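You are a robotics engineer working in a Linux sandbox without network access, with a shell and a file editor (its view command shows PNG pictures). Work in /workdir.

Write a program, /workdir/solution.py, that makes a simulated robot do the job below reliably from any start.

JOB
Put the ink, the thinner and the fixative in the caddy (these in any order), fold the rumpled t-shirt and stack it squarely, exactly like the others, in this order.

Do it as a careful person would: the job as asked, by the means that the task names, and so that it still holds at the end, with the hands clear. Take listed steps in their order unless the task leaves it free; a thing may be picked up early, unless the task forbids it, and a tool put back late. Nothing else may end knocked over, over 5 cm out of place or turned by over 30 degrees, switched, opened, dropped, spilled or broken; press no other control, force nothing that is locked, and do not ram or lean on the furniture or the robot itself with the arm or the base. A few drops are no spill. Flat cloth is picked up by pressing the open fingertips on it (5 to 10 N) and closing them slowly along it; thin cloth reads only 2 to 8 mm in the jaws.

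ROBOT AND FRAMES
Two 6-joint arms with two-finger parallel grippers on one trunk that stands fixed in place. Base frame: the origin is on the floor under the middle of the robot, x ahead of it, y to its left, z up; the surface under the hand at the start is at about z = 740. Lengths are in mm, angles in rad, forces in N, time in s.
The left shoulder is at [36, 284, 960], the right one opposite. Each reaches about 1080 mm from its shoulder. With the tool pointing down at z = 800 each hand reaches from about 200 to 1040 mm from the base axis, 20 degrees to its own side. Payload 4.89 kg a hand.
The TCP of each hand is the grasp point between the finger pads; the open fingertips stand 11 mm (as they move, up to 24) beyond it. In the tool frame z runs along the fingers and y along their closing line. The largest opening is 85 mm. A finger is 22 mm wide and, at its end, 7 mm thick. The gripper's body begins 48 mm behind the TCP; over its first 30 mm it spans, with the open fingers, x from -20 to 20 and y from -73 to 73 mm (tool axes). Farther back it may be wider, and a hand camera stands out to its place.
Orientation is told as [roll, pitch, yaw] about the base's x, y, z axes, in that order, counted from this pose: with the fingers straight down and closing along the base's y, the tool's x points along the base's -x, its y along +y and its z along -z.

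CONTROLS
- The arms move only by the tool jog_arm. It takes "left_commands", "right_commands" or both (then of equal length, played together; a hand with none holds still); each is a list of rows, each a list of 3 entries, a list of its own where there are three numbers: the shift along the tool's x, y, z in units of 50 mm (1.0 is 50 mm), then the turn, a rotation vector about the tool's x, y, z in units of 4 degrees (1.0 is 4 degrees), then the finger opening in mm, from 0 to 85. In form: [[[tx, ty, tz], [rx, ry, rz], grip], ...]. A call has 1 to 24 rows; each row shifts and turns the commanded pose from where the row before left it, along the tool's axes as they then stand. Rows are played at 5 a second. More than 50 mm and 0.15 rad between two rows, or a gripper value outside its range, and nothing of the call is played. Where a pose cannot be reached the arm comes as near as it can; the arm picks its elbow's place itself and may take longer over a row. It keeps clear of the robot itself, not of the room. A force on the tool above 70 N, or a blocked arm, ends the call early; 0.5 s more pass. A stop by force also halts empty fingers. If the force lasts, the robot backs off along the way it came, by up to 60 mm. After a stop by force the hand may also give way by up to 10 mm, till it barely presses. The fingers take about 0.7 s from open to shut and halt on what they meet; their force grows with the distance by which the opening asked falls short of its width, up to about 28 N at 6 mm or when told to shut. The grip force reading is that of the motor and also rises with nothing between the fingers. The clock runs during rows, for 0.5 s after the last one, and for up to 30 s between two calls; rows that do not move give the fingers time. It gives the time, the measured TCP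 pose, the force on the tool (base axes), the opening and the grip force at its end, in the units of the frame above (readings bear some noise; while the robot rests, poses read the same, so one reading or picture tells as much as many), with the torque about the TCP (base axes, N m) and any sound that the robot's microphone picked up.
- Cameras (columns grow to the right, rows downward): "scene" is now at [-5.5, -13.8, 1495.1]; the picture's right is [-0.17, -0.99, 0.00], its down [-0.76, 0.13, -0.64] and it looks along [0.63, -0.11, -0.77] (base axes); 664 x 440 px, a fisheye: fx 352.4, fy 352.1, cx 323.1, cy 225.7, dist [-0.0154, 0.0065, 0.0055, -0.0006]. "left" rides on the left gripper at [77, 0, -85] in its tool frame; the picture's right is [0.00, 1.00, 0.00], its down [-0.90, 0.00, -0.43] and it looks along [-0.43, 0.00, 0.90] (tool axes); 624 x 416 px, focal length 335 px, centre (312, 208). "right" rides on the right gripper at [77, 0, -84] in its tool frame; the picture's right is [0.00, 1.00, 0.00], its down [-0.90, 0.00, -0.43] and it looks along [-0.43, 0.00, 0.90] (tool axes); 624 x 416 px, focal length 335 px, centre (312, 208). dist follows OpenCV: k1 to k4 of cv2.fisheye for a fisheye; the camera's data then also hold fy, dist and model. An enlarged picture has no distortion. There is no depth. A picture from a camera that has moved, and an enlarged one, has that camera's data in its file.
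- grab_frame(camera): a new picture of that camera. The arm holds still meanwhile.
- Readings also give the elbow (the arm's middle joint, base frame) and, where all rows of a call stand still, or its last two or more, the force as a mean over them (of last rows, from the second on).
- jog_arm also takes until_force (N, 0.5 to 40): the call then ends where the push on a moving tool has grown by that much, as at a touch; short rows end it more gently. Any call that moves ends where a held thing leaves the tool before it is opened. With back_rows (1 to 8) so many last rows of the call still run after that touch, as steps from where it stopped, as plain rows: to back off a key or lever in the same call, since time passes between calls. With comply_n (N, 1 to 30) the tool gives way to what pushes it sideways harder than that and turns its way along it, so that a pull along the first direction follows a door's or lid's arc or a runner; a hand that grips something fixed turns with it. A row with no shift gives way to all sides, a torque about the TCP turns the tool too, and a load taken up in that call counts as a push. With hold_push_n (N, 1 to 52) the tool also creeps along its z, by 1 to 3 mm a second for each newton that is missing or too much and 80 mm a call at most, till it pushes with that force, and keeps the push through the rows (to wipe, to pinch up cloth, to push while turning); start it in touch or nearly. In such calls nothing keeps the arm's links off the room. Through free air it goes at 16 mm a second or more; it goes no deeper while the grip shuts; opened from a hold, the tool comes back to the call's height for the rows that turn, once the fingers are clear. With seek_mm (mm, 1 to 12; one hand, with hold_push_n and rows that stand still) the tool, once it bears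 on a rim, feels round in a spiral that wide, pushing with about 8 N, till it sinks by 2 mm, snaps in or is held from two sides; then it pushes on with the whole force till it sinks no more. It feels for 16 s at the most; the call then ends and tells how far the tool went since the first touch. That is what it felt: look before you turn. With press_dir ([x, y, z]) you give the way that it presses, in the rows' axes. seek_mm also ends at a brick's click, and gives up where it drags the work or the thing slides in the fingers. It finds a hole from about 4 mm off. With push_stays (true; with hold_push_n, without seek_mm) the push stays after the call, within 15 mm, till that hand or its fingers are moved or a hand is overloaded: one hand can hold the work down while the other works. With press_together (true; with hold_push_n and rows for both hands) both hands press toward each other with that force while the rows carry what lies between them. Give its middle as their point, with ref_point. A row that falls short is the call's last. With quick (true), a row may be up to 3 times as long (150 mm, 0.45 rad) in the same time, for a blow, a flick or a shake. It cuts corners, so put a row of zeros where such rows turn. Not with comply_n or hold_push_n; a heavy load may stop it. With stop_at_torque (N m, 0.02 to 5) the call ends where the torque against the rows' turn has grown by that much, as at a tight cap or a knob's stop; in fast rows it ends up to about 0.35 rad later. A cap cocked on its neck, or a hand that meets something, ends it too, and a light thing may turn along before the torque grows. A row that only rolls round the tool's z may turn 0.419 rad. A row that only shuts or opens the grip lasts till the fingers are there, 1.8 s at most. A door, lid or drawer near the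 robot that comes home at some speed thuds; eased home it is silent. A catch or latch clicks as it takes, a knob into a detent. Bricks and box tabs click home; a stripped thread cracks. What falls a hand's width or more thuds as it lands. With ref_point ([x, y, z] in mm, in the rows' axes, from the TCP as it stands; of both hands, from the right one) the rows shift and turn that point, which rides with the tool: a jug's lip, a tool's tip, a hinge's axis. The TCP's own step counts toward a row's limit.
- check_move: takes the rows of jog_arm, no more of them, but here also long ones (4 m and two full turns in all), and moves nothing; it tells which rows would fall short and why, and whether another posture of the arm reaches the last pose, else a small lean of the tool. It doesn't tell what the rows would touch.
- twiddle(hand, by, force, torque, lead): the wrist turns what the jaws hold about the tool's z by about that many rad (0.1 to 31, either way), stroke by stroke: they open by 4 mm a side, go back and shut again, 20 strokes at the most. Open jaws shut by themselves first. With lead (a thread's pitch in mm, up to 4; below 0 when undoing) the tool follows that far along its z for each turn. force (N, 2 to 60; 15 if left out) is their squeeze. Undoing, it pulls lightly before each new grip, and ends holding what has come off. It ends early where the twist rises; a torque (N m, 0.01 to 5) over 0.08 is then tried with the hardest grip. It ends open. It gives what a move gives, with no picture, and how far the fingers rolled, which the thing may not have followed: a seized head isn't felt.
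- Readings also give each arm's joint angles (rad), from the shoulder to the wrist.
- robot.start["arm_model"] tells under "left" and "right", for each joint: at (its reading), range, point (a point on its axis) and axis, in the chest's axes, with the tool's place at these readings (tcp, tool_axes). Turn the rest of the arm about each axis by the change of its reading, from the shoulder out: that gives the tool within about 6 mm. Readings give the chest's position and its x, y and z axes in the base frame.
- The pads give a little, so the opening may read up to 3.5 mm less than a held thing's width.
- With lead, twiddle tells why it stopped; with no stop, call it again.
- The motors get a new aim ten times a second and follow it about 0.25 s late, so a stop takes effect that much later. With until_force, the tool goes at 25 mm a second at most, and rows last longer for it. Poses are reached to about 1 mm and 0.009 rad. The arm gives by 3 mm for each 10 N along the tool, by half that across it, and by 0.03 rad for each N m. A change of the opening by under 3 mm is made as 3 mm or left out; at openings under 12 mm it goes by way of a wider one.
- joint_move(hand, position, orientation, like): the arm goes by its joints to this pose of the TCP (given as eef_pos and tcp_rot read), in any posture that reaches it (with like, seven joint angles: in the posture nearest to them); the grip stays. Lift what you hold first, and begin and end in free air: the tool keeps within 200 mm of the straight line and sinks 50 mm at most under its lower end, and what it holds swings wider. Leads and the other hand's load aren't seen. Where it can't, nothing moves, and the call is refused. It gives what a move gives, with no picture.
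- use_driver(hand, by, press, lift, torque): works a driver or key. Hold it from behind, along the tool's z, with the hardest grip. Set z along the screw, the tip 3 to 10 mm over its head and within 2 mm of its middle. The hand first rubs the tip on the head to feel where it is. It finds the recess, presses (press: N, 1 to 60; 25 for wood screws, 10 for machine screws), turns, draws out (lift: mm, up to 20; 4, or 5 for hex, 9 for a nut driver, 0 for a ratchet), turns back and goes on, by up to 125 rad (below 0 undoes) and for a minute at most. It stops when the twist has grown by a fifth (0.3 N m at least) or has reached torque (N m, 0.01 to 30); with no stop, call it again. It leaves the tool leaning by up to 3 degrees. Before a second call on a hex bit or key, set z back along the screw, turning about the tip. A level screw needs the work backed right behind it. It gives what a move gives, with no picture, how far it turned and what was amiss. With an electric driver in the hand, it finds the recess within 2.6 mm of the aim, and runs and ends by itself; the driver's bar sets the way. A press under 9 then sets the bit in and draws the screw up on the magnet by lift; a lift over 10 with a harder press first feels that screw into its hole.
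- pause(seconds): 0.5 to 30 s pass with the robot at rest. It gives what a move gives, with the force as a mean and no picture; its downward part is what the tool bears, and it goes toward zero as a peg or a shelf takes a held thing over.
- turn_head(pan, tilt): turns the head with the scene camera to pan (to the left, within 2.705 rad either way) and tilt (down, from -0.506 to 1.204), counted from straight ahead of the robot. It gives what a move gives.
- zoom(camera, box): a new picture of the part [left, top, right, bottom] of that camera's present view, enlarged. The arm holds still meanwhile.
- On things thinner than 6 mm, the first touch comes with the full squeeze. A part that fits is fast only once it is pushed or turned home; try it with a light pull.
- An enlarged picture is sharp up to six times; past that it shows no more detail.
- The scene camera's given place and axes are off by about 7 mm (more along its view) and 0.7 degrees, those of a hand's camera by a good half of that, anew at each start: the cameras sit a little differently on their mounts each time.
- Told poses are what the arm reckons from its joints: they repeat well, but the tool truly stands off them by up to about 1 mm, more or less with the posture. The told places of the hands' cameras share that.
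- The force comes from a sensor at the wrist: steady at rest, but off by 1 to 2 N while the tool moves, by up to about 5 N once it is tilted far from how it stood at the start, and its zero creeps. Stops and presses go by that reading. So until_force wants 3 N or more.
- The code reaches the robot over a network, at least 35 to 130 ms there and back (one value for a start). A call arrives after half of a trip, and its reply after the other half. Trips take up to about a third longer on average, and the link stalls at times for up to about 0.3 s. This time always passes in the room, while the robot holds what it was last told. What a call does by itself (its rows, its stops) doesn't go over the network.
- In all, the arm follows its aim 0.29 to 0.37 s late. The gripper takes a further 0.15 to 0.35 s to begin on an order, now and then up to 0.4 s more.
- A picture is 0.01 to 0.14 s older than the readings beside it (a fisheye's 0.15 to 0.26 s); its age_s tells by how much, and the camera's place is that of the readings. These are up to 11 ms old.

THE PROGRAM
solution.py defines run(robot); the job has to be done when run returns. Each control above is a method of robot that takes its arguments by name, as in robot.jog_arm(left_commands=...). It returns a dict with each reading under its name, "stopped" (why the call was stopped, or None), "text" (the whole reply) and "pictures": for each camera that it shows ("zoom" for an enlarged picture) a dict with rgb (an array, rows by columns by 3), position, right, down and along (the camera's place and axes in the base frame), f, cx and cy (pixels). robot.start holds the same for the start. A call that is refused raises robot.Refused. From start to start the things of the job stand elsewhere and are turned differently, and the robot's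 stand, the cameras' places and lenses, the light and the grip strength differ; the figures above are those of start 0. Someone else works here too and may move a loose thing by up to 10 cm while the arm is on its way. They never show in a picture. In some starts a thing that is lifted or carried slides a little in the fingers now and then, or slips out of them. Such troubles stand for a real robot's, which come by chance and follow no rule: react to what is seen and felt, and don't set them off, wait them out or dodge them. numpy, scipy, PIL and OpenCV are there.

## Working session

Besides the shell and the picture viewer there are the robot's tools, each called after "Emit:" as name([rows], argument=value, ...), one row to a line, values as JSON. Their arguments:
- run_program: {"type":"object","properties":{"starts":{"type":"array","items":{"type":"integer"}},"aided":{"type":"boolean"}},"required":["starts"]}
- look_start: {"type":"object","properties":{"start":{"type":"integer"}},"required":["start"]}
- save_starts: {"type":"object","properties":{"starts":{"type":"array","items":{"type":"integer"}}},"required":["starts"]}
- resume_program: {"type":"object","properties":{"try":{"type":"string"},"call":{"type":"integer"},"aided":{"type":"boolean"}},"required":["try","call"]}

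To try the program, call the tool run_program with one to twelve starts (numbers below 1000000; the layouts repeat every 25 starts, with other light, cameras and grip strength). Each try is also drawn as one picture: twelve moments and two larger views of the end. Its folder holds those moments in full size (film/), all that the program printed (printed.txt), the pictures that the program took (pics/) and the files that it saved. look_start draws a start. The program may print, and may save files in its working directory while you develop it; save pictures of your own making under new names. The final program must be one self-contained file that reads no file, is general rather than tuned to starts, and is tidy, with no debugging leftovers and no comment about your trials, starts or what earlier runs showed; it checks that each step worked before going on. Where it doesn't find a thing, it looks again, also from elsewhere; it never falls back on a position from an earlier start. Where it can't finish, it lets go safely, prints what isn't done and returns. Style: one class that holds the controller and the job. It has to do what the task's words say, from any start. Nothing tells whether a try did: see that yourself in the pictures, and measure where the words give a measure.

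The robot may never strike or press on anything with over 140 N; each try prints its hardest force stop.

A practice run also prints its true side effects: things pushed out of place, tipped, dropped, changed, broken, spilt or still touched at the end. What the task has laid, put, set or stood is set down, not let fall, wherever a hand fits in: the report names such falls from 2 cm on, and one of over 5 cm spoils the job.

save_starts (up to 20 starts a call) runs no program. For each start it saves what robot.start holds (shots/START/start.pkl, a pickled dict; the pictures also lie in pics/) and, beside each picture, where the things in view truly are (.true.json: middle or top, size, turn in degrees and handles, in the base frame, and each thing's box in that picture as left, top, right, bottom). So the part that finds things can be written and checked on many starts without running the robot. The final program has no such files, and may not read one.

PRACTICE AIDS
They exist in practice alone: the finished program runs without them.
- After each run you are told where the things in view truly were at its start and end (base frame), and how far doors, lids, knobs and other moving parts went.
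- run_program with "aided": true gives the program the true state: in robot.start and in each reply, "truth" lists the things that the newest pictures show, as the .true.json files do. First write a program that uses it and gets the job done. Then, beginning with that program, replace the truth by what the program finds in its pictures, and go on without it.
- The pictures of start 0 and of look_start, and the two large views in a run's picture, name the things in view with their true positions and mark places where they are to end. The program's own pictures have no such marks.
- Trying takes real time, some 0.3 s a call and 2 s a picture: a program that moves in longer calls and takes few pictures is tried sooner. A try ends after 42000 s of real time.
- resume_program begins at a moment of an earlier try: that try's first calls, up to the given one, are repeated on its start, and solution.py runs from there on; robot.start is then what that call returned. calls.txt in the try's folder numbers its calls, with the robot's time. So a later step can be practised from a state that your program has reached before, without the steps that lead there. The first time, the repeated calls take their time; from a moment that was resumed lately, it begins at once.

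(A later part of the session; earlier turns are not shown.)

```bash
cd /workdir; cat src/4_shirt.py | head -420
```

```text
    # ---------------------------------------------------------------- handling cloth

    def tracks(self, waypoints, splay, yaws=None):
        """Tracks through waypoints {hand: (x, y, z) and perhaps a lean}.

        Two hands turn with the line between them, and lean apart by the splay.
        """
        pair = len(waypoints[0]) == 2
        angles = np.unwrap([bearing(at["left"] - at["right"]) if pair else 0 for at in waypoints], period=360)
        yaws = yaws or dict.fromkeys(SIDE, angles[0])
        return {hand: [self.pose(at[hand], at[hand][2], yaws[hand] + angle - angles[0], 0,
                                 np.append(at[hand], [0, 0])[3:5] - pair * SIDE[hand] * splay * way(angle))
                       for at, angle in zip(waypoints, angles)] for hand in waypoints[0]}

    @staticmethod
    def abreast(centre, z, angle, span):
        """A waypoint with the hands a span apart; the left one is at this bearing from the right one."""
        return {hand: np.append(centre + side * span / 2 * way(angle), z) for hand, side in SIDE.items()}

    def swing(self, start, goal, span):
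        """Waypoints from one (x, y, z, bearing) of the two hands to another, the span staying the same."""
        stages = np.linspace(start, goal, int(abs(goal[3] - start[3]) / 20) + 2)[1:]
        return [self.abreast(stage[:2], stage[2], stage[3], span) for stage in stages]

    @staticmethod
    def arcs(starts, goals, end_height, roll=0.0, least_height=32):
        """Waypoints that turn a flap over, the fingers rolling with it by some degrees."""
        def on_arc(start, goal, angle):
            share = (1 - np.cos(angle)) / 2
            height = (end_height + roll / 5) * angle / np.pi + max(0.3 * length(goal - start), least_height) * np.sin(angle)
            return np.array([*start + share * (goal - start), TABLE + height, *share * roll * unit(start - goal)])

        return [{hand: on_arc(starts[hand], goals[hand], angle) for hand in starts}
                for angle in np.linspace(0, np.pi, 7)]

    def options(self, plans, splays=(0,), yaw=None):
        yaws = None if yaw is None else dict.fromkeys(SIDE, yaw)
        return [self.tracks(plan, splay, yaws) for splay in splays for plan in plans]

    def grasp(self, options, twists=(0, -40, 40, 90), opening=36, press=False, least_width=0.6):
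        """Pinches the cloth at the start of the tracks that suit the hands best; gives the tracks from there."""
        tracks = self.best_tracks(options, twists)
        empty = {hand: self.fit(hand, track[0]) for hand, track in tracks.items()}
        self.travel({hand: self.altered(self.backed(pose), opening=opening) for hand, pose in empty.items()})
        for attempt in range(3):
            self.pinch(empty, opening, press or attempt > 0)
            empty = {hand: pose + self.pose(7 * unit(self.cloth_centre - pose[:2]), 0, 0, 0)
                     for hand, pose in empty.items() if self.width(hand) <= max(least_width - attempt, 0.6)}
            if not empty:
                return {hand: track[1:] for hand, track in tracks.items()}
        raise RuntimeError("the pinch doesn't take")

    def pinch(self, poses, opening, press):
        """Sets the open fingertips on the cloth, shuts them along it and lifts a little."""
        def over(pose, height, gap):
            slopes = np.abs(self.axes(pose)[2, :2])
            return self.altered(pose, z=pose[2] + height + slopes @ [11, opening / 2], opening=gap)

        if any(self.opening[hand] != opening for hand in poses):
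            self.fingers(poses, opening)
        if not self.move({hand: [over(pose, 30, opening), over(pose, 10 if press else 0, opening)]
                          for hand, pose in poses.items()}):
            raise RuntimeError("the fingers met something on their way down")
        if press:
            self.fingers(poses, opening, rows=6, hold_push_n=7)
            self.fingers(poses, 0, hold_push_n=7)
        else:
            self.fingers(poses, 0)
        self.move({hand: [self.altered(self.where(hand), z=self.where(hand)[2] + 12)] for hand in poses})

    def holds(self, hand):
        return self.opening[hand] == 0 and self.width(hand) > 0.6

    def carry(self, tracks, step=45.0, needs_all=True):
        """Follows the tracks with the cloth; a stop is passed over as long as the hands that are needed still hold."""
        for _ in range(4):
            hand = next(iter(tracks))
            path = np.array([self.where(hand)] + list(tracks[hand]))[:, :3]
            arrived = self.move(tracks, step)
            if needs_all and not all(map(self.holds, tracks)):
                raise RuntimeError("the cloth slipped out")
            if arrived:
                return
            here = self.where(hand)[:3]
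            leg = np.argmin(length(path[:-1] - here) + length(path[1:] - here) - length(np.diff(path, axis=0)))
            tracks = {hand: track[leg:] for hand, track in tracks.items()}
        raise RuntimeError("an arm is blocked")

    def carry_on(self, waypoints):
        """Carries the cloth from where the hands are through further waypoints."""
        def room(tracks):
            bodies = [[self.body(hand, self.fit(hand, pose)) for pose in track[1:]] for hand, track in tracks.items()]
            return min(20, *map(self.headroom, sum(bodies, [])), *(map(self.gap, *bodies) if len(bodies) == 2 else ()))

        now = {hand: self.where(hand) for hand in waypoints[0]}
        waypoints = [{hand: pose[:3] for hand, pose in now.items()}] + waypoints
        yaws = {hand: pose[5] for hand, pose in now.items()}
        tracks = max((self.tracks(waypoints, splay, yaws) for splay in (0, 12, 24, -12)), key=room)
        self.carry({hand: track[1:] for hand, track in tracks.items()})

    def let_go(self, hands, opening=32):
        """Opens the fingers and draws them back."""
        self.fingers(hands, opening)
        self.move({hand: [self.backed(self.where(hand))] for hand in hands})

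    def room_at(self, points):
        """How far points on the table are from its edges and from the things on it."""
        depth, sideways = local(self.table, points)
        return np.min([depth, TABLE_DEPTH - 30 - depth, sideways - 20,
                       self.off_box(self.boxes["pile"], points), self.off_box(self.boxes["caddy"], points) - 15], axis=0)

    def work_place(self, outline, stages, angles):
        """The frame on the free table that takes a shape and suits the hands best for the work on it.

        The outline lists (along, half width) in rising order. A stage is the splays that it allows and the plans by
        which it can be done, with their waypoints given in the frame.
        """
        origins, axes = GRID[50:500:7, 200:800:7].reshape(-1, 2), way(np.array(angles, float))
        frames = origins[None], axes[:, None]
        stations, halves = np.transpose(outline)
        room_map, room = self.room_at(GRID), np.inf
        for along in np.union1d(stations, np.arange(stations[0], stations[-1], 50)):
            for across in np.interp(along, stations, halves) * np.linspace(-1, 1, 7):
                cells = np.int32((place(frames, along, across) - GRID[0, 0]) / CELL)
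                room = np.minimum(room, room_map[tuple(np.clip(cells, 0, np.array(room_map.shape) - 1).T)].T)

        def lean(plan):
            return np.max([self.lean_needed(hand, place(frames, along, across), z) * (1 if z < HOVER else 0.5)
                           for at in plan for hand, (along, across, z) in at.items()], axis=0)

        def hands_room(frame, splays, plans):
            plans = [[{hand: np.append(place(frame, *point[:2]), point[2]) for hand, point in at.items()}
                      for at in plan] for plan in plans]
            return self.choose(self.options(plans, splays, bearing(frame[1]) if len(plans[0][0]) == 1 else None))[1]

        leans = np.array([np.min([lean(plan) for plan in plans], axis=0) for _, plans in stages])
        cost = leans.max(0) + leans.mean(0) + np.interp(room, (-60, -10, 12, 60), (3000, 50, 7, 0))
        cost += 0.03 * np.abs(np.array(angles) - np.mean(angles))[:, None]
        cramp, tried = np.zeros_like(cost), {}
        while len(tried) < 120:
            angle, origin = np.unravel_index((cost + cramp).argmin(), cost.shape)
            if (angle, origin) in tried:
                break
            lack = 28 - min(28, *(hands_room((origins[origin], axes[angle]), *stage) for stage in stages))
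            distance = length(origins - origins[origin]) + 250 * length(axes - axes[angle])[:, None]
            cramp = np.maximum(cramp, 1.5 * (lack - 0.6 * distance))
            tried[angle, origin] = cost[angle, origin] + 1.5 * lack
        angle, origin = min(tried, key=tried.get)
        return origins[origin], axes[angle]

    @staticmethod
    def level(*places):
        """A plan with the hands side by side in a frame, from places (along, half span, height)."""
        return [{hand: (along, side * half, TABLE + height) for hand, side in SIDE.items()}
                for along, half, height in places]

    def fold_place(self):
        """Where the shirt is to lie flat, from its collar toward its hem."""
        stages = [((0, 24), [self.level((-66, 145, 540), (416, 145, 7))]),
                  ((22, 30), [self.level((424, 62, 0), (56, 62, 27))])]
        for side, (along, start, goal) in itertools.product((1, -1), ((120, 208, -10), (430, 140, 43))):
            flap = (along, side * start, TABLE), (along, side * goal, TABLE + 20)
            stages.append(((0,), [[{hand: point} for point in flap] for hand in SIDE]))
        return self.work_place([(-25, 55), *SHIRT], stages, range(-90, 31, 5))

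    def sleeves_place(self):
        """Where the shirt is laid by its sleeves: the frame between the hands as they let go."""
        stages = [((0,), [self.level((-367, 235, 490), (0, 235, 7))]), ((0, 24), [self.level((-290, 145, 0))])]
        return self.work_place([(-340, 170), (-130, 170), (-80, 235), (20, 235)], stages, range(-70, 21, 10))

    @staticmethod
    def lay_profile(hang):
        """How far short of their goal and how high the hands are as they lay cloth that hangs this far."""
        return (hang + 42, TABLE + hang + 37), (hang + 30, TABLE + hang + 7), (45, TABLE + 22), (0, TABLE + 7)

    def spread(self, points, by_hem, fold_place):
        """Lifts the shirt by two points, pulls it taut and lays it down, dragging it flat.

        Held by the hem it is laid in the fold place, else where there is most room.
        Gives the frame of the lay (between the hands, the way they went) and where the hands let go.
        """
        centre, span = (points["left"] + points["right"]) / 2, length(points["left"] - points["right"])
        angle = 90 + wrap(bearing(points["left"] - points["right"]) - 90)
        lays = {True: ((place(fold_place, 416), fold_place[1]), 440), False: (self.sleeves_place(), 325)}
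        frame, hang = lays[by_hem]
        top, turned = TABLE + (540 if by_hem else 490), np.clip(angle, 55, 120)
        spots = centre + np.concatenate([radius * way(np.arange(0, 360, 15.0)) for radius in (90, 190)])
        cost = 0.2 * length(spots - place(frame, -hang))
        cost += np.maximum(130 - np.minimum(self.room_at(spots), self.room_at((centre + spots) / 2)), 0)
        for hand, side in SIDE.items():
            cost += self.lean_needed(hand, spots + side * span / 2 * way(turned), top)
            cost += np.maximum(local(self.table, spots + side * 270 * way(turned))[0] - TABLE_DEPTH + 130, 0)
        stage = [*spots[cost.argmin()], top, turned]

        def lifting(share):
            low = [*centre + share * (stage[:2] - centre), TABLE + 110, angle + share * (turned - angle)]
            return ([self.abreast(centre, TABLE, angle, span), self.abreast(np.array(low[:2]), *low[2:], span)]
                    + self.swing(low, stage, span))

        def laying(frame, hang, span):
            turned = bearing(frame[1]) + 90
            profile = self.lay_profile(hang)
            return (self.swing(stage, [*place(frame, -profile[0][0]), stage[2], turned], span)
                    + [self.abreast(place(frame, -short), z, turned, span) for short, z in profile])

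        lay, twists = laying(frame, hang, 290 if by_hem else 410), (0, -40, 40)
        options = self.options([lifting(0) + lay], (0, 12, 24))
        if self.choose(options, twists)[1] < 8:
            options = self.options([lifting(share) + lay for share in (0, 0.5, 0.9)], (0, 12, 24, -14))
        self.carry({hand: track[:-len(lay)] for hand, track in self.grasp(options, twists).items()})
        span = self.pull_taut(stage)
        frame, hang = lays[by_hem and span < 345]
        self.carry_on([self.abreast(np.array(stage[:2]), stage[2], stage[3], span)] + laying(frame, hang, span))
        ends = [self.where(hand)[:2] for hand in SIDE]
        self.let_go(SIDE)
        return frame, ends

    def pull_taut(self, stage):
        """Draws the hands apart till the cloth pulls; gives the span at which it is just slack."""
        goal = self.abreast(np.array(stage[:2]), stage[2], stage[3], 540)
        self.move({hand: [np.append(goal[hand], self.where(hand)[3:])] for hand in SIDE}, until_force=3)
        if not all(map(self.holds, SIDE)):
            raise RuntimeError("the cloth slipped out")
        return length(self.where("left")[:2] - self.where("right")[:2]) - 22

    def trail(self, hand):
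        """Lays the shirt, which hangs from one hand, out on the free table, with an end toward each hand."""
        other = next(iter(SIDE.keys() - {hand}))
        path = [(-400, 0, TABLE + 540), (-30, 0, TABLE + 40), (0, 0, TABLE + 7)]
        ends = [[dict(zip(SIDE, pair))] for pair in itertools.permutations([(0, 0, TABLE), (-420, 0, TABLE)])]
        stages = [((0,), [[{hand: point} for point in path]]), ((0,), ends)]
        frame = self.work_place([(-470, 110), (-260, 150), (30, 70)], stages, SIDE[hand] * np.arange(45, 136, 15))
        self.move({other: [self.altered(self.where(other), z=max(self.where(other)[2], HOVER), opening=36)]})
        now = self.where(hand)
        self.travel({hand: self.altered(now, z=max(now[2], HOVER))})
        self.carry_on([{hand: np.append(now[:2], TABLE + 540)}]
                      + [{hand: np.append(place(frame, along), z)} for along, _, z in path])
        self.let_go([hand])

    def move_clear(self, point, z, yaw):
        """Takes the shirt at one point, with the hand that suits it, and trails it out."""
        plans = [[{hand: np.append(point, z)}] for hand in SIDE]
        self.trail(*self.grasp(self.options(plans, yaw=yaw), press=z > TABLE))

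    def start_afresh(self):
        """Moves the shirt clear by the corner that is easiest to take; if it isn't on the table, it is on the pile."""
        if self.cloth_centre is None:
            return self.take_off_pile()
        corners = self.corners()
        lean = np.min([self.lean_needed(hand, corners, TABLE) for hand in SIDE], axis=0)
        ease = np.minimum(self.room_at(corners), 120) - 3 * lean + 0.2 * length(corners - self.cloth_centre)
        outward = unit(corners[ease.argmax()] - self.cloth_centre)
        point = self.grip_point(-length(self.cloth - corners[ease.argmax()]), left_of(outward))
        self.move_clear(point, TABLE, bearing(outward))

    def fetch(self, point, needy):
        """Draws a corner of the shirt toward the hand that is to take it; gives its new place."""
        hand = min(SIDE, key=lambda hand: length(point - BASE[hand]))
        goals = point + 170 * way(np.arange(0, 360, 10.0))
        room = np.minimum(self.room_at(goals), self.room_at((goals + point) / 2))
        cost = length(goals - BASE[needy]) + 4 * np.maximum(70 - room, 0) + self.lean_needed(hand, goals, TABLE)
        goal = goals[cost.argmin()]
        options = self.options([self.arcs({hand: point}, {hand: goal}, 8)], yaw=bearing(point - self.cloth_centre))
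        self.carry(self.grasp(options), 35)
        self.let_go([hand])
        return goal

    # ---------------------------------------------------------------- spreading the shirt

    def look_at_shirt(self, guess=None, offsets=WIDE, height=6):
        """Takes the shirt's outline from above, starting where it is thought to be."""
        for attempt in range(5):
            if guess is None:
                self.find_cloth(self.overview(PANS[attempt % 3]), TABLE)
                if self.cloth_centre is None:
                    continue
                guess = 0.96 * self.cloth_centre
                offsets = NARROW if np.ptp(self.cloth, axis=0).max() < 340 and not attempt else WIDE
            if self.find_cloth(self.survey(guess, 450, offsets), TABLE + height):
                return
            guess, offsets = self.cloth_centre, WIDE
        raise RuntimeError("the t-shirt is not in sight")

    def grip_point(self, scores, closing):
        """The point of the cloth with the best score at which both fingertips come down on cloth."""
        crowded = np.maximum(55 - self.off_box(self.boxes["bottles"], self.cloth), 0)
        points = self.cloth[np.argsort(1.5 * crowded - scores)[:2500]]
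        good = np.all([self.on_cloth(place((points, closing), along, across))
                       for along in (-14, 14) for across in (-7, 7)], axis=0)
        good &= np.min([self.off_box(box, points) for box in self.boxes.values()], axis=0) > 18
        if not good.any():
            raise RuntimeError("no place for a pinch")
        return points[good][:6].mean(0)

    def grip_points(self, corners):
        """Places for a pinch at two corners of the outline, the fingers closing across the line between them."""
        closing = left_of(unit(corners[0] - corners[1]))
        return [self.grip_point(-length(self.cloth - corner), closing) for corner in corners]

    def corners(self):
        hull = cv2.convexHull(np.float32(self.outline))
        return np.float64(cv2.approxPolyDP(hull, 4, True)[:, 0])

    def find_hem(self, last_lay):
        """The corners of a straight edge that is as wide as the body and has square ends, the left one first."""
        best, best_fault = None, 1.0
        for first, second in itertools.permutations(self.corners(), 2):
            half = length(first - second) / 2
            frame = (first + second) / 2, -left_of(unit(first - second))
            along, across = local(frame, self.cloth)
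            if not 128 < half < 172 or along.max() > 32:
                continue
            inside = place(frame, np.arange(-130, -14, 10)[:, None, None], np.linspace(-1, 1, 25)[:, None] * (half - 15))
            spill = ((along > -100) & (np.abs(across) > half + 25)).sum() * CELL ** 2
            fault = (1 - self.on_cloth(inside).mean()) / 0.15 + spill / 2500 + along.max() / 100 + abs(half - 155) / 100
            if last_lay:
                fault += 0.3 * (1 - frame[1] @ last_lay[0][1] * (1 if last_lay[2] else -1))
            if fault < best_fault:
                best, best_fault = [first, second], fault
        return best

    def edges(self, frame, along):
        """Where the cloth's right and left edges are at a station of the frame."""
        stations, across = local(frame, self.cloth)
        band = across[np.abs(stations - along) < 6]
        if not band.size:
            raise RuntimeError("the t-shirt isn't lying as it should")
        return np.array([band.min(), band.max()])

    def centred(self, frame, near, far):
        """The frame through the cloth's middle at two stations, one counted from each end, beginning at its start."""
        for _ in range(2):
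            along = local(frame, self.cloth)[0]
            first, last = (place(frame, station, self.edges(frame, station).mean())
                           for station in (along.min() + near, along.max() - far))
            frame = first, unit(last - first)
        return place(frame, local(frame, self.cloth)[0].min()), frame[1]

    def flat_frame(self, hem):
        """The shirt's frame, from the collar toward the hem, if it lies flat all the way; else None."""
        frame = self.centred(((hem[0] + hem[1]) / 2, -left_of(unit(hem[0] - hem[1]))), 28, 45)
        along, across = local(frame, self.cloth)
        body = [place(frame, a, b) for a in range(35, 400, 12) for b in np.linspace(-1, 1, 21) * min(a + 40, 135)]
        flat = 415 < along.max() < 480 and np.abs(across).max() < 270 and self.on_cloth(np.array(body)).mean() > 0.97
        return frame if flat else None

    def flatten(self):
        """Lifts and lays the shirt until it lies flat on its face in the fold place; gives its frame."""
        guess = last_lay = None
        failures = 0
        fold_place = self.fold_place()
        for _ in range(24):
            self.check_time()
            try:
                if failures > 1:
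                    guess, last_lay, failures = None, None, 0
                    self.start_afresh()
                self.look_at_shirt(guess)
                hem = self.find_hem(last_lay)
                frame = hem and self.flat_frame(hem)
                if last_lay and frame and not self.face_up and frame[1] @ fold_place[1] > 0.93 and (
                        length(place(frame, 220) - place(fold_place, 220)) < 80):
                    return frame
                pairs, by_hem = self.next_grips(hem, frame, last_lay)
                guess, last_lay = self.lay_again(pairs[failures], by_hem, fold_place)
                failures = 0
            except self.setbacks as setback:
                failures += 1
                if self.recover(setback):
                    guess, last_lay, failures = None, None, 0
        raise RuntimeError("the t-shirt doesn't come flat")

    def next_grips(self, hem, flat_frame, last_lay):
        """Two pairs of corners for the left and the right hand, the better one first, and whether they are the hem's.

        A shirt that would take crossed hands to end on its face is turned by one of its sides. A hem that was
        just held without bringing it flat is doubled, and is shaken out from the other end.
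        """
        if not hem:
            pair = self.far_corners(last_lay)
        elif not flat_frame and last_lay and last_lay[2] and length(np.mean(hem, axis=0) - last_lay[0][0]) < 80:
            pair = self.trailing_corners(last_lay[0])
        else:
            pair = hem[::-1] if self.face_up else hem
            if self.awkwardness(pair) < self.awkwardness(pair[::-1]) + 100:
                return [pair, pair[::-1]], True
            if flat_frame:
                return sorted(zip(self.trailing_corners(flat_frame), hem), key=self.awkwardness), False
            return [pair[::-1], pair], True
        return sorted((pair, pair[::-1]), key=self.awkwardness), False

    def lay_again(self, corners, by_hem, fold_place):
        """Spreads the shirt by two corners, or first draws one into reach; gives where it then lies, and the lay.

        A lay is its frame, where the hands let go, and whether they held the hem.
        """
        points = dict(zip(SIDE, self.grip_points(corners)))
        needy = max(SIDE, key=lambda hand: length(points[hand] - BASE[hand]))
        if length(points[needy] - BASE[needy]) > (1060 if by_hem else 1010):
            return (self.cloth_centre + self.fetch(points[needy], needy)) / 2, None
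        frame, ends = self.spread(points, by_hem, fold_place)
        by_hem = by_hem and length(ends[0] - ends[1]) <= 345
        return place(frame, -210 if by_hem else -150), (frame, ends, by_hem)

    def awkwardness(self, points):
        """How badly a pair of points suits the left and the right hand."""
        leans = [self.lean_needed(hand, point, TABLE) for hand, point in zip(SIDE, points)]
        return sum(leans) + 0.3 * (points[1][1] - points[0][1])

    def far_corners(self, last_lay):
        """Two corners to lift by: the one that hung lowest and the held one farther from it, or the two farthest apart."""
        corners = self.corners()
        if last_lay is not None:
            frame, ends, _ = last_lay
            lowest = corners[local(frame, corners)[0].argmin()]
            held = corners[length(corners - max(ends, key=lambda end: length(end - lowest))).argmin()]
            if length(held - lowest) > 200:
                return [held, lowest]
        return list(max(itertools.combinations(corners, 2), key=lambda pair: length(pair[0] - pair[1])))
```

```bash
cd /workdir; sed -n 420,700p src/4_shirt.py; cat tools/dev.py
```

```text
    def trailing_corners(self, frame):
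        """The outermost corners toward the back of a frame, the left one first."""
        corners = self.corners()
        along, across = local(frame, corners)
        return [corners[(side * across - 0.5 * along).argmax()] for side in SIDE.values()]

    # ---------------------------------------------------------------- folding and stacking

    def collar_lane(self, frame):
        """How far the collar's middle, between its two tips, lies to the left of a frame that starts at the collar."""
        along, across = local(frame, self.cloth)
        lanes = np.arange(-90, 91, 2.0)
        rim = np.array([along[np.abs(across - lane) < 2].min(initial=along.min() + 45) for lane in lanes])
        tips = np.minimum(rim[:-10] + rim[10:] - 2 * rim[5:-5], 12)
        return lanes[29:-29][ndimage.gaussian_filter1d(tips[:-48] + tips[48:], 1.5).argmax()]

    def demand(self, errors, limit, complaint):
        """Raises if an error passes the limit, which widens as time runs short."""
        if np.abs(errors).max() > limit * np.interp(self.state["clock"] / TIME_LIMIT, (0.4, 0.8), (1, 1.6)):
            raise RuntimeError(complaint)

    def flap(self, frame, side, crease, part):
        """Where to pinch a part of one side, and where to lay it for the side to fold along a crease."""
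        station, closeness, slack = part
        along, across = local(frame, self.cloth)
        start = self.grip_point(side * across - closeness * np.abs(along - station), left_of(frame[1]))
        along, across = local(frame, start)
        return start, place(frame, along, side * min(2 * crease + slack - side * across, 60))

    def turning(self, frame, flaps, teams, least_height=32):
        """The options for turning flaps over at once, each team of hands taking them in its order."""
        starts, goals = zip(*flaps)
        return self.options([self.arcs(dict(zip(team, starts)), dict(zip(team, goals)), 16, roll, least_height)
                             for roll in ROLLS for team in teams], yaw=bearing(frame[1]))

    def turn_over(self, frame, tracks):
        self.carry(tracks, 30, needs_all=False)
        self.let_go(tracks)
        self.look_at_shirt(place(frame, 220), height=10)

    def turn_singly(self, frame, start, goal, least_height=32):
        self.turn_over(frame, self.grasp(self.turning(frame, [(start, goal)], [[hand] for hand in SIDE], least_height)))

    def fold_side(self, frame, side, crease, other_half):
        """Folds one side in, at once if both hands reach it, else seam first; gives the shirt's frame after that.

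        The crease is to be this far from the middle, and at the hem the other edge is other_half from it.
        """
        def found_again(frame):
            collar = place(frame, local(frame, self.cloth)[0].min(), self.collar_lane(frame))
            return collar, unit(place(frame, 400, self.edges(frame, 400)[int(side < 0)] + side * other_half) - collar)

        frame = found_again(frame)
        sleeve, seam, corner = (self.flap(frame, side, crease, part) for part in (SLEEVE, SEAM, CORNER))
        teams = [team for team in itertools.permutations(SIDE) if self.lean_needed(team[1], corner[0], TABLE) < 9]
        together = self.turning(frame, [sleeve, corner], teams)
        if together and self.choose(together, (0, -20, 20))[1] > 6:
            self.turn_over(frame, self.grasp(together, (0, -20, 20)))
        else:
            self.turn_singly(frame, *seam, least_height=42)
            self.turn_singly(frame, self.flap(frame, side, crease, SLEEVE)[0], sleeve[1])
        for mends_left in (3, 2, 1, 0):
            frame = found_again(frame)
            along, across = local(frame, self.cloth)
            shoulder, hem = ((side * across)[part].max() for part in (along < 260, along > 330))
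            waist = side * self.edges(frame, 300)[int(side > 0)]
            if max(shoulder, hem) <= crease + 36 and hem <= waist + 24:
                return frame
            if mends_left and shoulder > crease + 36:
                self.turn_singly(frame, *self.flap(frame, side, crease, SLEEVE))
            elif mends_left:
                start = self.flap(frame, side, crease, STRAY_CORNER)[0]
                self.turn_singly(frame, start, place(frame, along.max() - 16, side * 40), least_height=50)
        raise RuntimeError("a side doesn't stay folded")

    def fold_sides(self, frame):
        """Folds the flat shirt to a strip; gives the strip's frame."""
        first = -1 if length(place(frame, 220, -150)) < length(place(frame, 220, 150)) else 1
        frame = self.fold_side(frame, first, FOLDED_HALF_WIDTH, np.ptp(self.edges(frame, 400)) / 2)
        excess = first * self.edges(frame, 120)[int(first > 0)] - FOLDED_HALF_WIDTH
        frame = self.fold_side(frame, -first, FOLDED_HALF_WIDTH - np.clip(0.4 * excess, -6, 6), FOLDED_HALF_WIDTH)
        return self.strip_frame(frame)

    def strip_frame(self, frame):
        """The frame of the strip as it was last seen, if it is straight and as wide as the pile."""
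        frame = self.centred(frame, 90, 50)
        widths = np.array([np.ptp(self.edges(frame, station)) for station in (90, 150, 220)])
        self.demand(widths - 2 * FOLDED_HALF_WIDTH - 6, 24, "the strip is not as wide as the pile")
        self.demand(local(frame, self.cloth)[1], FOLDED_HALF_WIDTH + 32, "the sides aren't folded straight")
        lane = self.collar_lane(frame)
        self.demand(lane, 22, "the collar is off the middle")
        return place(frame, 0, lane / 2), frame[1]

    def draw_closer(self, frame):
        """Slides a strip whose hem is hard to reach nearer, under the fingertips of both hands; gives its frame."""
        shifts = np.concatenate([radius * way(np.arange(0, 360, 10.0)) for radius in range(0, 161, 20)])
        leans = np.max([self.lean_needed(hand, place(frame, 424, side * 65) + shifts, TABLE)
                        for hand, side in SIDE.items()], axis=0)
        room = self.room_at(self.outline[::8, None] + shifts).min(0)
        best = (leans + 0.05 * length(shifts) + np.maximum(30 - room, 0)).argmin()
        if leans[0] < 15 or leans[best] > leans[0] - 6:
            return frame
        spots = [place(frame, along, 58 * np.sign(shifts[best] @ left_of(frame[1]))) for along in (75, 330)]
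        plans = [[{hand: np.append(spot + shift, TABLE + 22) for hand, spot in zip(team, spots)}
                  for shift in (0, shifts[best])] for team in itertools.permutations(SIDE)]
        tracks = self.best_tracks(self.options(plans, yaw=bearing(frame[1]) + 90), (0, -40, 40))
        self.travel({hand: self.altered(self.backed(self.fit(hand, track[0])), opening=36) for hand, track in tracks.items()})
        self.move({hand: [self.altered(track[0], opening=36)] for hand, track in tracks.items()})
        self.fingers(SIDE, 36, rows=8, hold_push_n=5)
        self.move({hand: [self.where(hand) + self.pose(shifts[best], 0, 0, 0)] for hand in SIDE}, 15, hold_push_n=5)
        self.look_at_shirt(place(frame, 220) + shifts[best], height=10)
        return self.strip_frame(frame)

    def end_corners(self, frame, inset, margin):
        """Places for the two hands just inside the corners of a strip's far end, as (along, across)."""
        along, across = local(frame, self.cloth)
        lanes = self.edges(frame, along.max() - 40)[::-1] + [-margin, margin]
        return np.array([[along[np.abs(across - lane) < 5].max() - inset, lane] for lane in lanes])

    def fold_hem(self, frame):
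        """Folds the hem up to the collar; gives the packet's frame."""
        frame = self.draw_closer(frame)
        stations, lanes = self.end_corners(frame, HEM_INSET, 20).T
        half_span = min(np.ptp(lanes) / 2, FOLDED_HALF_WIDTH - 20)
        starts, goals = {}, {}
        for (hand, side), station, lane in zip(SIDE.items(), stations, lanes):
            starts[hand] = place(frame, station, lane)
            goals[hand] = place(frame, 2 * FOLDED_LENGTH + 15 + HEM_OPENING / 2 - station, lanes.mean() + side * half_span)
        plans = [self.arcs(starts, goals, 29, roll) for roll in ROLLS]
        options = self.options(plans, (22, 30))
        if self.choose(options)[1] < 8:
            options = self.options(plans, (14,))
        self.carry(self.grasp(options, (0,), HEM_OPENING, press=True), 30)
        self.let_go(SIDE, 50)
        self.look_at_shirt(place(frame, 115), NARROW, height=16)
        along = local(frame, self.cloth)[0]
        axis = unit(place(frame, along.max() - 35, self.edges(frame, along.max() - 35).mean()) - frame[0])
        frame = frame[0] + along.min() * axis, axis
        self.demand(np.ptp(along) - FOLDED_LENGTH - 3, 22, "the packet is not as long as the pile")
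        self.demand(local(frame, self.cloth)[1], FOLDED_HALF_WIDTH + 29, "the hem isn't folded straight")
        return frame

    def stack(self, frame):
        """Lifts the packet by its fold and lays it, face up, on the pile."""
        stations, lanes = self.end_corners(frame, FOLD_INSET, 24).T
        end, aside, span = stations.mean() + FOLD_INSET, lanes.mean(), np.ptp(lanes)
        self.measure_pile()
        before = self.overview()[0]
        pile, top, hang = self.pile[0], TABLE + 40, end - 25
        centre = place(frame, stations.mean(), aside)
        angle, pile_angle = bearing(frame[1]) + 90, bearing(pile[1]) + 90
        last = 20 + FOLD_INSET - end / 2
        raised = [*centre - 0.8 * hang * frame[1], top + hang + 20, angle]
        waypoints = [self.abreast(centre - back * frame[1], TABLE + height, angle, span)
                     for back, height in ((0, 0), (15, 50))]
        waypoints += self.swing([*centre, TABLE, angle], raised, span)
        waypoints += self.swing(raised, [*place(pile, last + hang + 40, aside), top + hang + 50, pile_angle], span)
        lowering = [self.abreast(place(pile, last + short, aside), top + height, pile_angle, span)
                    for short, height in ((hang + 30, hang), (25, 45), (0, 28))]
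        tracks = self.grasp(self.options([waypoints + lowering], (18, 26)), (0,), 50, press=True, least_width=3.5)
        self.carry({hand: track[:-3] for hand, track in tracks.items()})
        self.lay_squarely({hand: track[-4:] for hand, track in tracks.items()}, (place(pile, last, aside), pile[1]), before)
        self.roll_fingers(pile[1])
        self.let_go(SIDE, 44)

    def roll_fingers(self, direction):
        """Points the fingers of both hands in a direction, as far as the arms have room, so that the cloth lies level."""
        for roll in STACK_ROLLS:
            lean = self.pose((0, 0), 0, 0, 0, roll * direction)
            poses = {hand: self.fit(hand, self.where(hand) + lean) for hand in SIDE}
            drawn = {hand: self.fit(hand, self.backed(pose)) for hand, pose in poses.items()}
            headroom = min(self.headroom(self.body(hand, poses[hand])) for hand in SIDE)
            if min(self.clearance(poses), self.clearance(drawn), 2 * headroom) > 25:
                return self.carry({hand: [pose] for hand, pose in poses.items()})

    def lay_squarely(self, tracks, end, before):
        """Lowers the hanging packet onto the pile, then draws it on or lays it anew till its collar is over the one below.

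        The tracks lead from where it hangs to the frame at their end; the picture shows the pile without it.
        """
        goal, steps = end, (1, 2, 3)
        for _ in range(3):
            turn = wrap(bearing(goal[1]) - bearing(end[1]))
            self.carry({hand: [self.pose(place(goal, *local(end, pose[:2])), pose[2], pose[5] + turn, 0, pose[3:5])
                               for pose in (track[step] for step in steps)] for hand, track in tracks.items()}, 30)
            beyond, beside = np.clip(self.landing(before), -35, 35)
            if abs(beside) > 13:
                goal, steps = shifted(goal, -beyond, -0.3 * beside, -0.5 * np.degrees(beside / 175)), (2, 1, 0, 1, 2, 3)
            elif abs(beyond) > 9:
                goal, steps = shifted(goal, -beyond, 0, 0), (3,) if beyond > 0 else (2, 1, 0, 1, 2, 3)
            else:
                return

    def landing(self, before):
        """The held packet's offset on the pile; if the hands hide its print, they lean apart for a second look."""
        offset = self.collar_offset(before, self.picture("scene"))
        if offset is None:
            now = {hand: self.where(hand) for hand in SIDE}
            lean = self.pose((0, 0), 0, 0, 0, 22 * left_of(self.pile[0][1]))
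            self.carry({hand: [now[hand] - side * lean] for hand, side in SIDE.items()})
            offset = self.collar_offset(before, self.picture("scene"))
            self.carry({hand: [now[hand]] for hand in SIDE})
        return offset or (0, 0)

    def stack_fault(self):
        """How far the stack's edges, its size, its turn or its print's middle are off those of the pile before."""
        frame, half, _ = self.pile
        now = self.find_pile(self.survey(frame[0], 450, NARROW), TABLE + 58)
        if now is None:
            return np.inf
        (centre, axis), growth, motif = now[0], now[1] - half, now[2]
        overhang = np.abs(local(frame, centre)) + growth
        return max(*overhang, *2 * growth - 4, 150 * length(axis - frame[1]), abs(local(frame, motif)[1]))

    def take_off_pile(self):
        frame = self.pile[0]
        self.cloth_centre = frame[0]
        self.move_clear(place(frame, 50), TABLE + 52, bearing(frame[1]))

    def fold_and_stack(self):
        self.measure_pile()
        on_pile = False
        for _ in range(4):
            try:
                if on_pile:
                    self.check_time(needed=350)
                    on_pile = False
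                    self.take_off_pile()
                self.stack(self.fold_hem(self.fold_sides(self.flatten())))
                on_pile = True
                if self.stack_fault() < STACK_TOLERANCE:
                    return
            except self.setbacks as setback:
                self.recover(setback)
        raise RuntimeError("it doesn't come out square")

    # ---------------------------------------------------------------- the whole job

    def check_time(self, needed=0):
        if self.state["clock"] + needed > TIME_LIMIT:
            raise TimeoutError("out of time")

    def recover(self, setback):
        """Gets the hands free after a setback, setting down what they hold; tells whether they had lifted it."""
        print(f"Setback at {self.state['clock']:.0f} s: {setback}.")
        shut = [hand for hand in SIDE if self.opening[hand] == 0]
        holding = [hand for hand in shut if self.holds(hand)]
        bottle = [hand for hand in holding if self.width(hand) > 20]
        high = [hand for hand in holding if self.where(hand)[2] > TABLE + 70
                or self.off_box(self.boxes["pile"], self.where(hand)[:2]) < 0]
        moved = any(self.where(hand)[2] > TABLE + 40 for hand in shut)
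        try:
            if bottle:
                self.move({bottle[0]: [self.altered(self.where(bottle[0]), z=BOTTLE_GRIP)]}, until_force=4)
            elif high:
                self.trail(high[0])
        except self.setbacks as second:
            print(f"It can't be set down properly: {second}.")
        shut = [hand for hand in shut if self.opening[hand] == 0]
        if shut:
            self.let_go(shut, 44)
        return moved

    def run(self):
        bottles = self.stow_bottles, "the bottles are not all in the caddy"
        for step, undone in (bottles, (self.fold_and_stack, "the t-shirt is not neatly folded and stacked"), bottles):
            try:
                step()
            except (TimeoutError, *self.setbacks) as reason:
                print(f"Not done: {undone} ({reason}).")
        try:
            self.travel(REST)
        except self.setbacks as reason:
            print(f"The arms are not back at rest ({reason}).")


def run(robot):
    Job(robot).run()


# ---- development wrapper (logging only)
import inspect, time, traceback, builtins
np.set_printoptions(suppress=True, precision=1, linewidth=250)
LOG = open("log.txt", "w"); T0 = time.time(); CLOCK_CAP, REAL_CAP, ONLY = 470, 12000, None
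def say(*a): builtins.print(*a, file=LOG, flush=True)
class Cut(BaseException): pass
SKIP = {"move", "play", "call", "run", "<module>", "fingers", "fold_and_stack", "stow_bottles", "<dictcomp>", "<genexpr>", "wrapped", "f"}
def stack():
    f = inspect.currentframe(); names = []
    while f:
        if f.f_code.co_filename == stack.__code__.co_filename and f.f_code.co_name not in SKIP | {"stack"} - ({"stack"} if "self" in f.f_locals else set()): names.append(f.f_code.co_name)
        f = f.f_back
    names = names[::-1]
    return "/".join(n for i, n in enumerate(names) if i == 0 or names[i - 1] != n)
class Proxy:
    def __init__(s, robot): s.r, s.start, s.Refused, s.n, s.job, s.clock, s.last, s.npic = robot, robot.start, robot.Refused, 0, None, 0, None, 0
    def __getattr__(s, name):
        def call(**k):
            if s.clock > CLOCK_CAP or time.time() - T0 > REAL_CAP: raise Cut()
            s.n += 1
            try: r = getattr(s.r, name)(**k)
            except s.Refused as e: say(s.n, "REFUSED", name, e); raise
            s.clock = r.get("clock", s.clock)
            if "left_eef_pos" in r and name == "jog_arm":
                keep, s.job.state = s.job.state, r; t = ""
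                for h in SIDE:
                    if h + "_commands" in k:
                        t += " | %s %s F%s w%.1f g%.0f" % (h[0], s.job.where(h)[:6].round().astype(int), np.round(r[h + "_contact_force"], 1), r[h + "_gripper_width"], r[h + "_grasp_force"])
                gap = s.job.clearance({h: s.job.where(h) for h in SIDE}); s.job.state = keep
                rows = len(next(v for key, v in k.items() if key.endswith("commands")))
                say(s.n, "t=%.1f r=%d" % (s.clock, time.time() - T0), stack(), "n%d" % rows, t, "gap%d" % gap if gap < 60 else "", "STOP " + r["stopped"] if r.get("stopped") else "", "SOUND " + str(r["sound"]) if r.get("sound") else "", *[l for l in r["text"].split("\n") if "out of reach" in l])
            elif r.get("pictures"):
                s.npic += 1
                o = [o for o in r.get("truth") or [] if o["name"].startswith("painted")]
                d = {key: o[0].get(key) for key in ("own_corners", "neck", "top_z", "lies_open", "centre", "size", "yaw")} if o else None
                if ONLY: say("   truth", [(o["name"], np.round(o["centre"]), o.get("yaw"), o.get("size")) for o in r.get("truth") or [] if o["name"] in BOTTLE_HUES and "centre" in o])
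                say(s.n, "t=%.1f" % s.clock, stack(), "PIC", s.npic, k.get("camera"), str(d).replace(".0", "") if d and d != s.last else ""); s.last = d or s.last; s.shirt = o[0] if o else getattr(s, "__dict__").get("shirt")
            return r
        return call
class Dev(Job):
    def fine(s, tag, frame, a0, a1, z, marks=()):
        a, b = np.arange(a0, a1, 1.0), np.arange(-140, 140, 1.0)
        Q = place(frame, a[:, None, None], b[None, :, None]); Q = np.dstack([Q, np.full(Q.shape[:2], z)]); im = np.zeros(Q.shape, np.float32); best = np.full(Q.shape[:2], 1e9)
        for p in s.seen:
            c, r, _ = s.project(p, Q); ok = cv2.remap(p["free"], c, r, cv2.INTER_NEAREST) > 0; d = np.where(ok, length(Q[..., :2] - p["position"][:2]), 1e9); t = d < best
            im[t] = cv2.remap(np.float32(p["rgb"]), c, r, cv2.INTER_CUBIC)[t]; best = np.minimum(best, d)
        im = np.ascontiguousarray(np.uint8(np.clip(im * 215 / np.percentile(im, 95), 0, 255)))
        for m in marks: u, v = local(frame, m); cv2.circle(im, (int(v + 140), int(u - a0)), 3, (255, 0, 0), -1)
        if tag.startswith("stack"): cv2.rectangle(im, (int(140 - 94.5), int(-114.5 - a0)), (int(140 + 94.5), int(114.5 - a0)), (0, 255, 0))
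        im = np.ascontiguousarray(im[::-1, ::-1]); top = (s.robot.__dict__.get("shirt") or {}).get("top_z")
        cv2.putText(im, "%s top %s" % (tag, top), (3, im.shape[0] - 5), 0, .45, (255, 255, 0)); cv2.imwrite("f%03d_%s.png" % (s.robot.n, tag), im[:, :, ::-1])
    def peek(s, tag):
        ims = [s.robot.grab_frame(camera=h)["pictures"][h]["rgb"] for h in SIDE]
        cv2.imwrite("p%03d_%s.png" % (s.robot.n, tag), np.hstack(ims)[:, :, ::-1])
    def survey(s, *a, **k): s.seen = Job.survey(s, *a, **k); return s.seen
    phase = None
    def fold_hem(s, frame):
        s.fine("strip", frame, -25, 480, TABLE + 10); s.phase = "hem"
        try: r = Job.fold_hem(s, frame)
        finally: s.phase = None
        s.fine("packet", frame, -40, 280, TABLE + 20, s.goals); say("   packet", np.ptp(local(r, s.cloth)[0]), [s.edges(r, a) for a in (40, 110, 180)]); return r
    def draw_closer(s, frame):
        n = s.robot.n; r = Job.draw_closer(s, frame); s.frame = r
        if s.robot.n > n: s.fine("slid", r, -25, 480, TABLE + 10)
        return r
    def stack(s, frame):
        s.phase = "stack"
        try: Job.stack(s, frame)
        finally: s.phase = None
    def pinch(s, poses, opening, press):
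        Job.pinch(s, poses, opening, press); say("   widths", s.phase, {h: s.width(h) for h in poses})
        if s.phase: builtins.print(s.phase, "pinch", [s.width(h) for h in poses]); s.peek(s.phase + "_pinched")
    def let_go(s, hands, opening=32):
        if s.phase == "hem": s.goals = [s.where(h)[:2] for h in SIDE]
        if not s.phase: return Job.let_go(s, hands, opening)
        s.peek(s.phase + "_held"); s.fingers(hands, opening); s.peek(s.phase + "_open"); s.move({hand: [s.backed(s.where(hand))] for hand in hands})
    def stack_fault(s):
        r = Job.stack_fault(s); s.fine("stack", s.pile[0], -160, 160, 800); builtins.print("fault", round(r)); return r
    def demand(s, errors, limit, complaint): say("   demand", complaint, round(float(np.abs(errors).max())), limit)
    def best_tracks(s, options, *a):
        t, room = s.choose(options, *a); say("   room", round(room), {h: (t[h][0].round(), t[h][-1].round()) for h in t})
        if room < 3: raise RuntimeError("no room for the hands")
        return t
    def recover(s, e):
        say("!!! SETBACK", e, [f.name for f in traceback.extract_tb(e.__traceback__)]); s.phase = None; return Job.recover(s, e)
for _name in ("fold_place", "flat_frame", "pull_taut", "end_corners", "collar_lane", "collar_offset"):
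    def _w(name):
        def wrapped(s, *a, **k):
            r = getattr(Job, name)(s, *a, **k); say("   " + name, str(r).replace("array", "").replace("np.float64", "").replace("np.float32", "").replace(", dtype=float32", "").replace("\n", ""))
            return r
        return wrapped
    setattr(Dev, _name, _w(_name))
CADDIES = [[640, -65], [572, -72], [726, -193], [619, -222], [572, -100], [518, 150], [610, -57], [802, -431], [659, -94], [611, -167], [700, -126], [590, 128], [664, -178], [639, -10], [680, -58], [708, -143], [711, -240], [652, -103], [584, -51], [695, -239], [670, -234], [666, -289], [568, -85], [615, -313], [589, -155]]
HEMS = {"A": (19, 36), "B": (12, 36), "C": (15, 26)}
STACKS = {"X": (22, (30, 18)), "Y": (14, ()), "Z": (14, (30, 18))}
VARIANTS = {2: "AX", 21: "AZ", 23: "CX", 11: "CZ", 0: "BY", 1: "BZ", 3: "BX", 4: "BZ", 6: "CY", 8: "CZ", 9: "AY", 12: "AZ"}
STACK_TOLERANCE = 999
def run(robot):
    global HEM_INSET, HEM_OPENING, FOLD_INSET, STACK_ROLLS
    c = [o["centre"][:2] for o in robot.start.get("truth") or [] if o["name"] == "caddy"]
    if c:
        layout = int(np.argmin(length(np.array(CADDIES) - c[0]))); v = VARIANTS.get(layout, "AX"); builtins.print("layout", layout, v); say("layout", layout, v)
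        (HEM_INSET, HEM_OPENING), (FOLD_INSET, STACK_ROLLS) = HEMS[v[0]], STACKS[v[1]]
    p = Proxy(robot); j = p.job = Dev(p)
    try: getattr(j, ONLY)() if ONLY else j.run()
    except Cut: print("cut"); say("CUT")
    except Exception: say(traceback.format_exc()); print(traceback.format_exc()[-300:])
    print("end", round(p.clock), round(time.time() - T0)); LOG.close()
```

```bash
cd /workdir; cat /tmp/ed.py; ls runs | tail -30
```

```text
def sub(f,a,b,n=1):
    s=open(f).read(); assert s.count(a)>=1,(f,a); assert n==0 or s.count(a)==n,(f,a,s.count(a)); open(f,'w').write(s.replace(a,b))
def cut(f,a,b,new):
    s=open(f).read(); i=s.index(a); k=s.index(b,i); open(f,'w').write(s[:i]+new+s[k:])
M,V,B,S=['/workdir/src/%s.py'%n for n in ('1_motion','2_vision','3_bottles','4_shirt')]
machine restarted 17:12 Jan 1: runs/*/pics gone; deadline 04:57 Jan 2
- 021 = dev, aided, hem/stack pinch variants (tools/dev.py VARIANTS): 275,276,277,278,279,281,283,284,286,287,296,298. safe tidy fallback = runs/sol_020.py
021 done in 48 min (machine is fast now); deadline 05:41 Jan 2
020_start253
020_start255
020_start257
020_start260
020_start263
020_start265
020_start270
020_start271
020_start272
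020_start274
021_start275
021_start276
021_start277
021_start278
021_start279
021_start281
021_start283
021_start284
021_start286
021_start287
021_start296
021_start298
sol_011.py
sol_014.py
sol_016.py
sol_017.py
sol_018.py
sol_019.py
sol_020.py
sol_021.py
```

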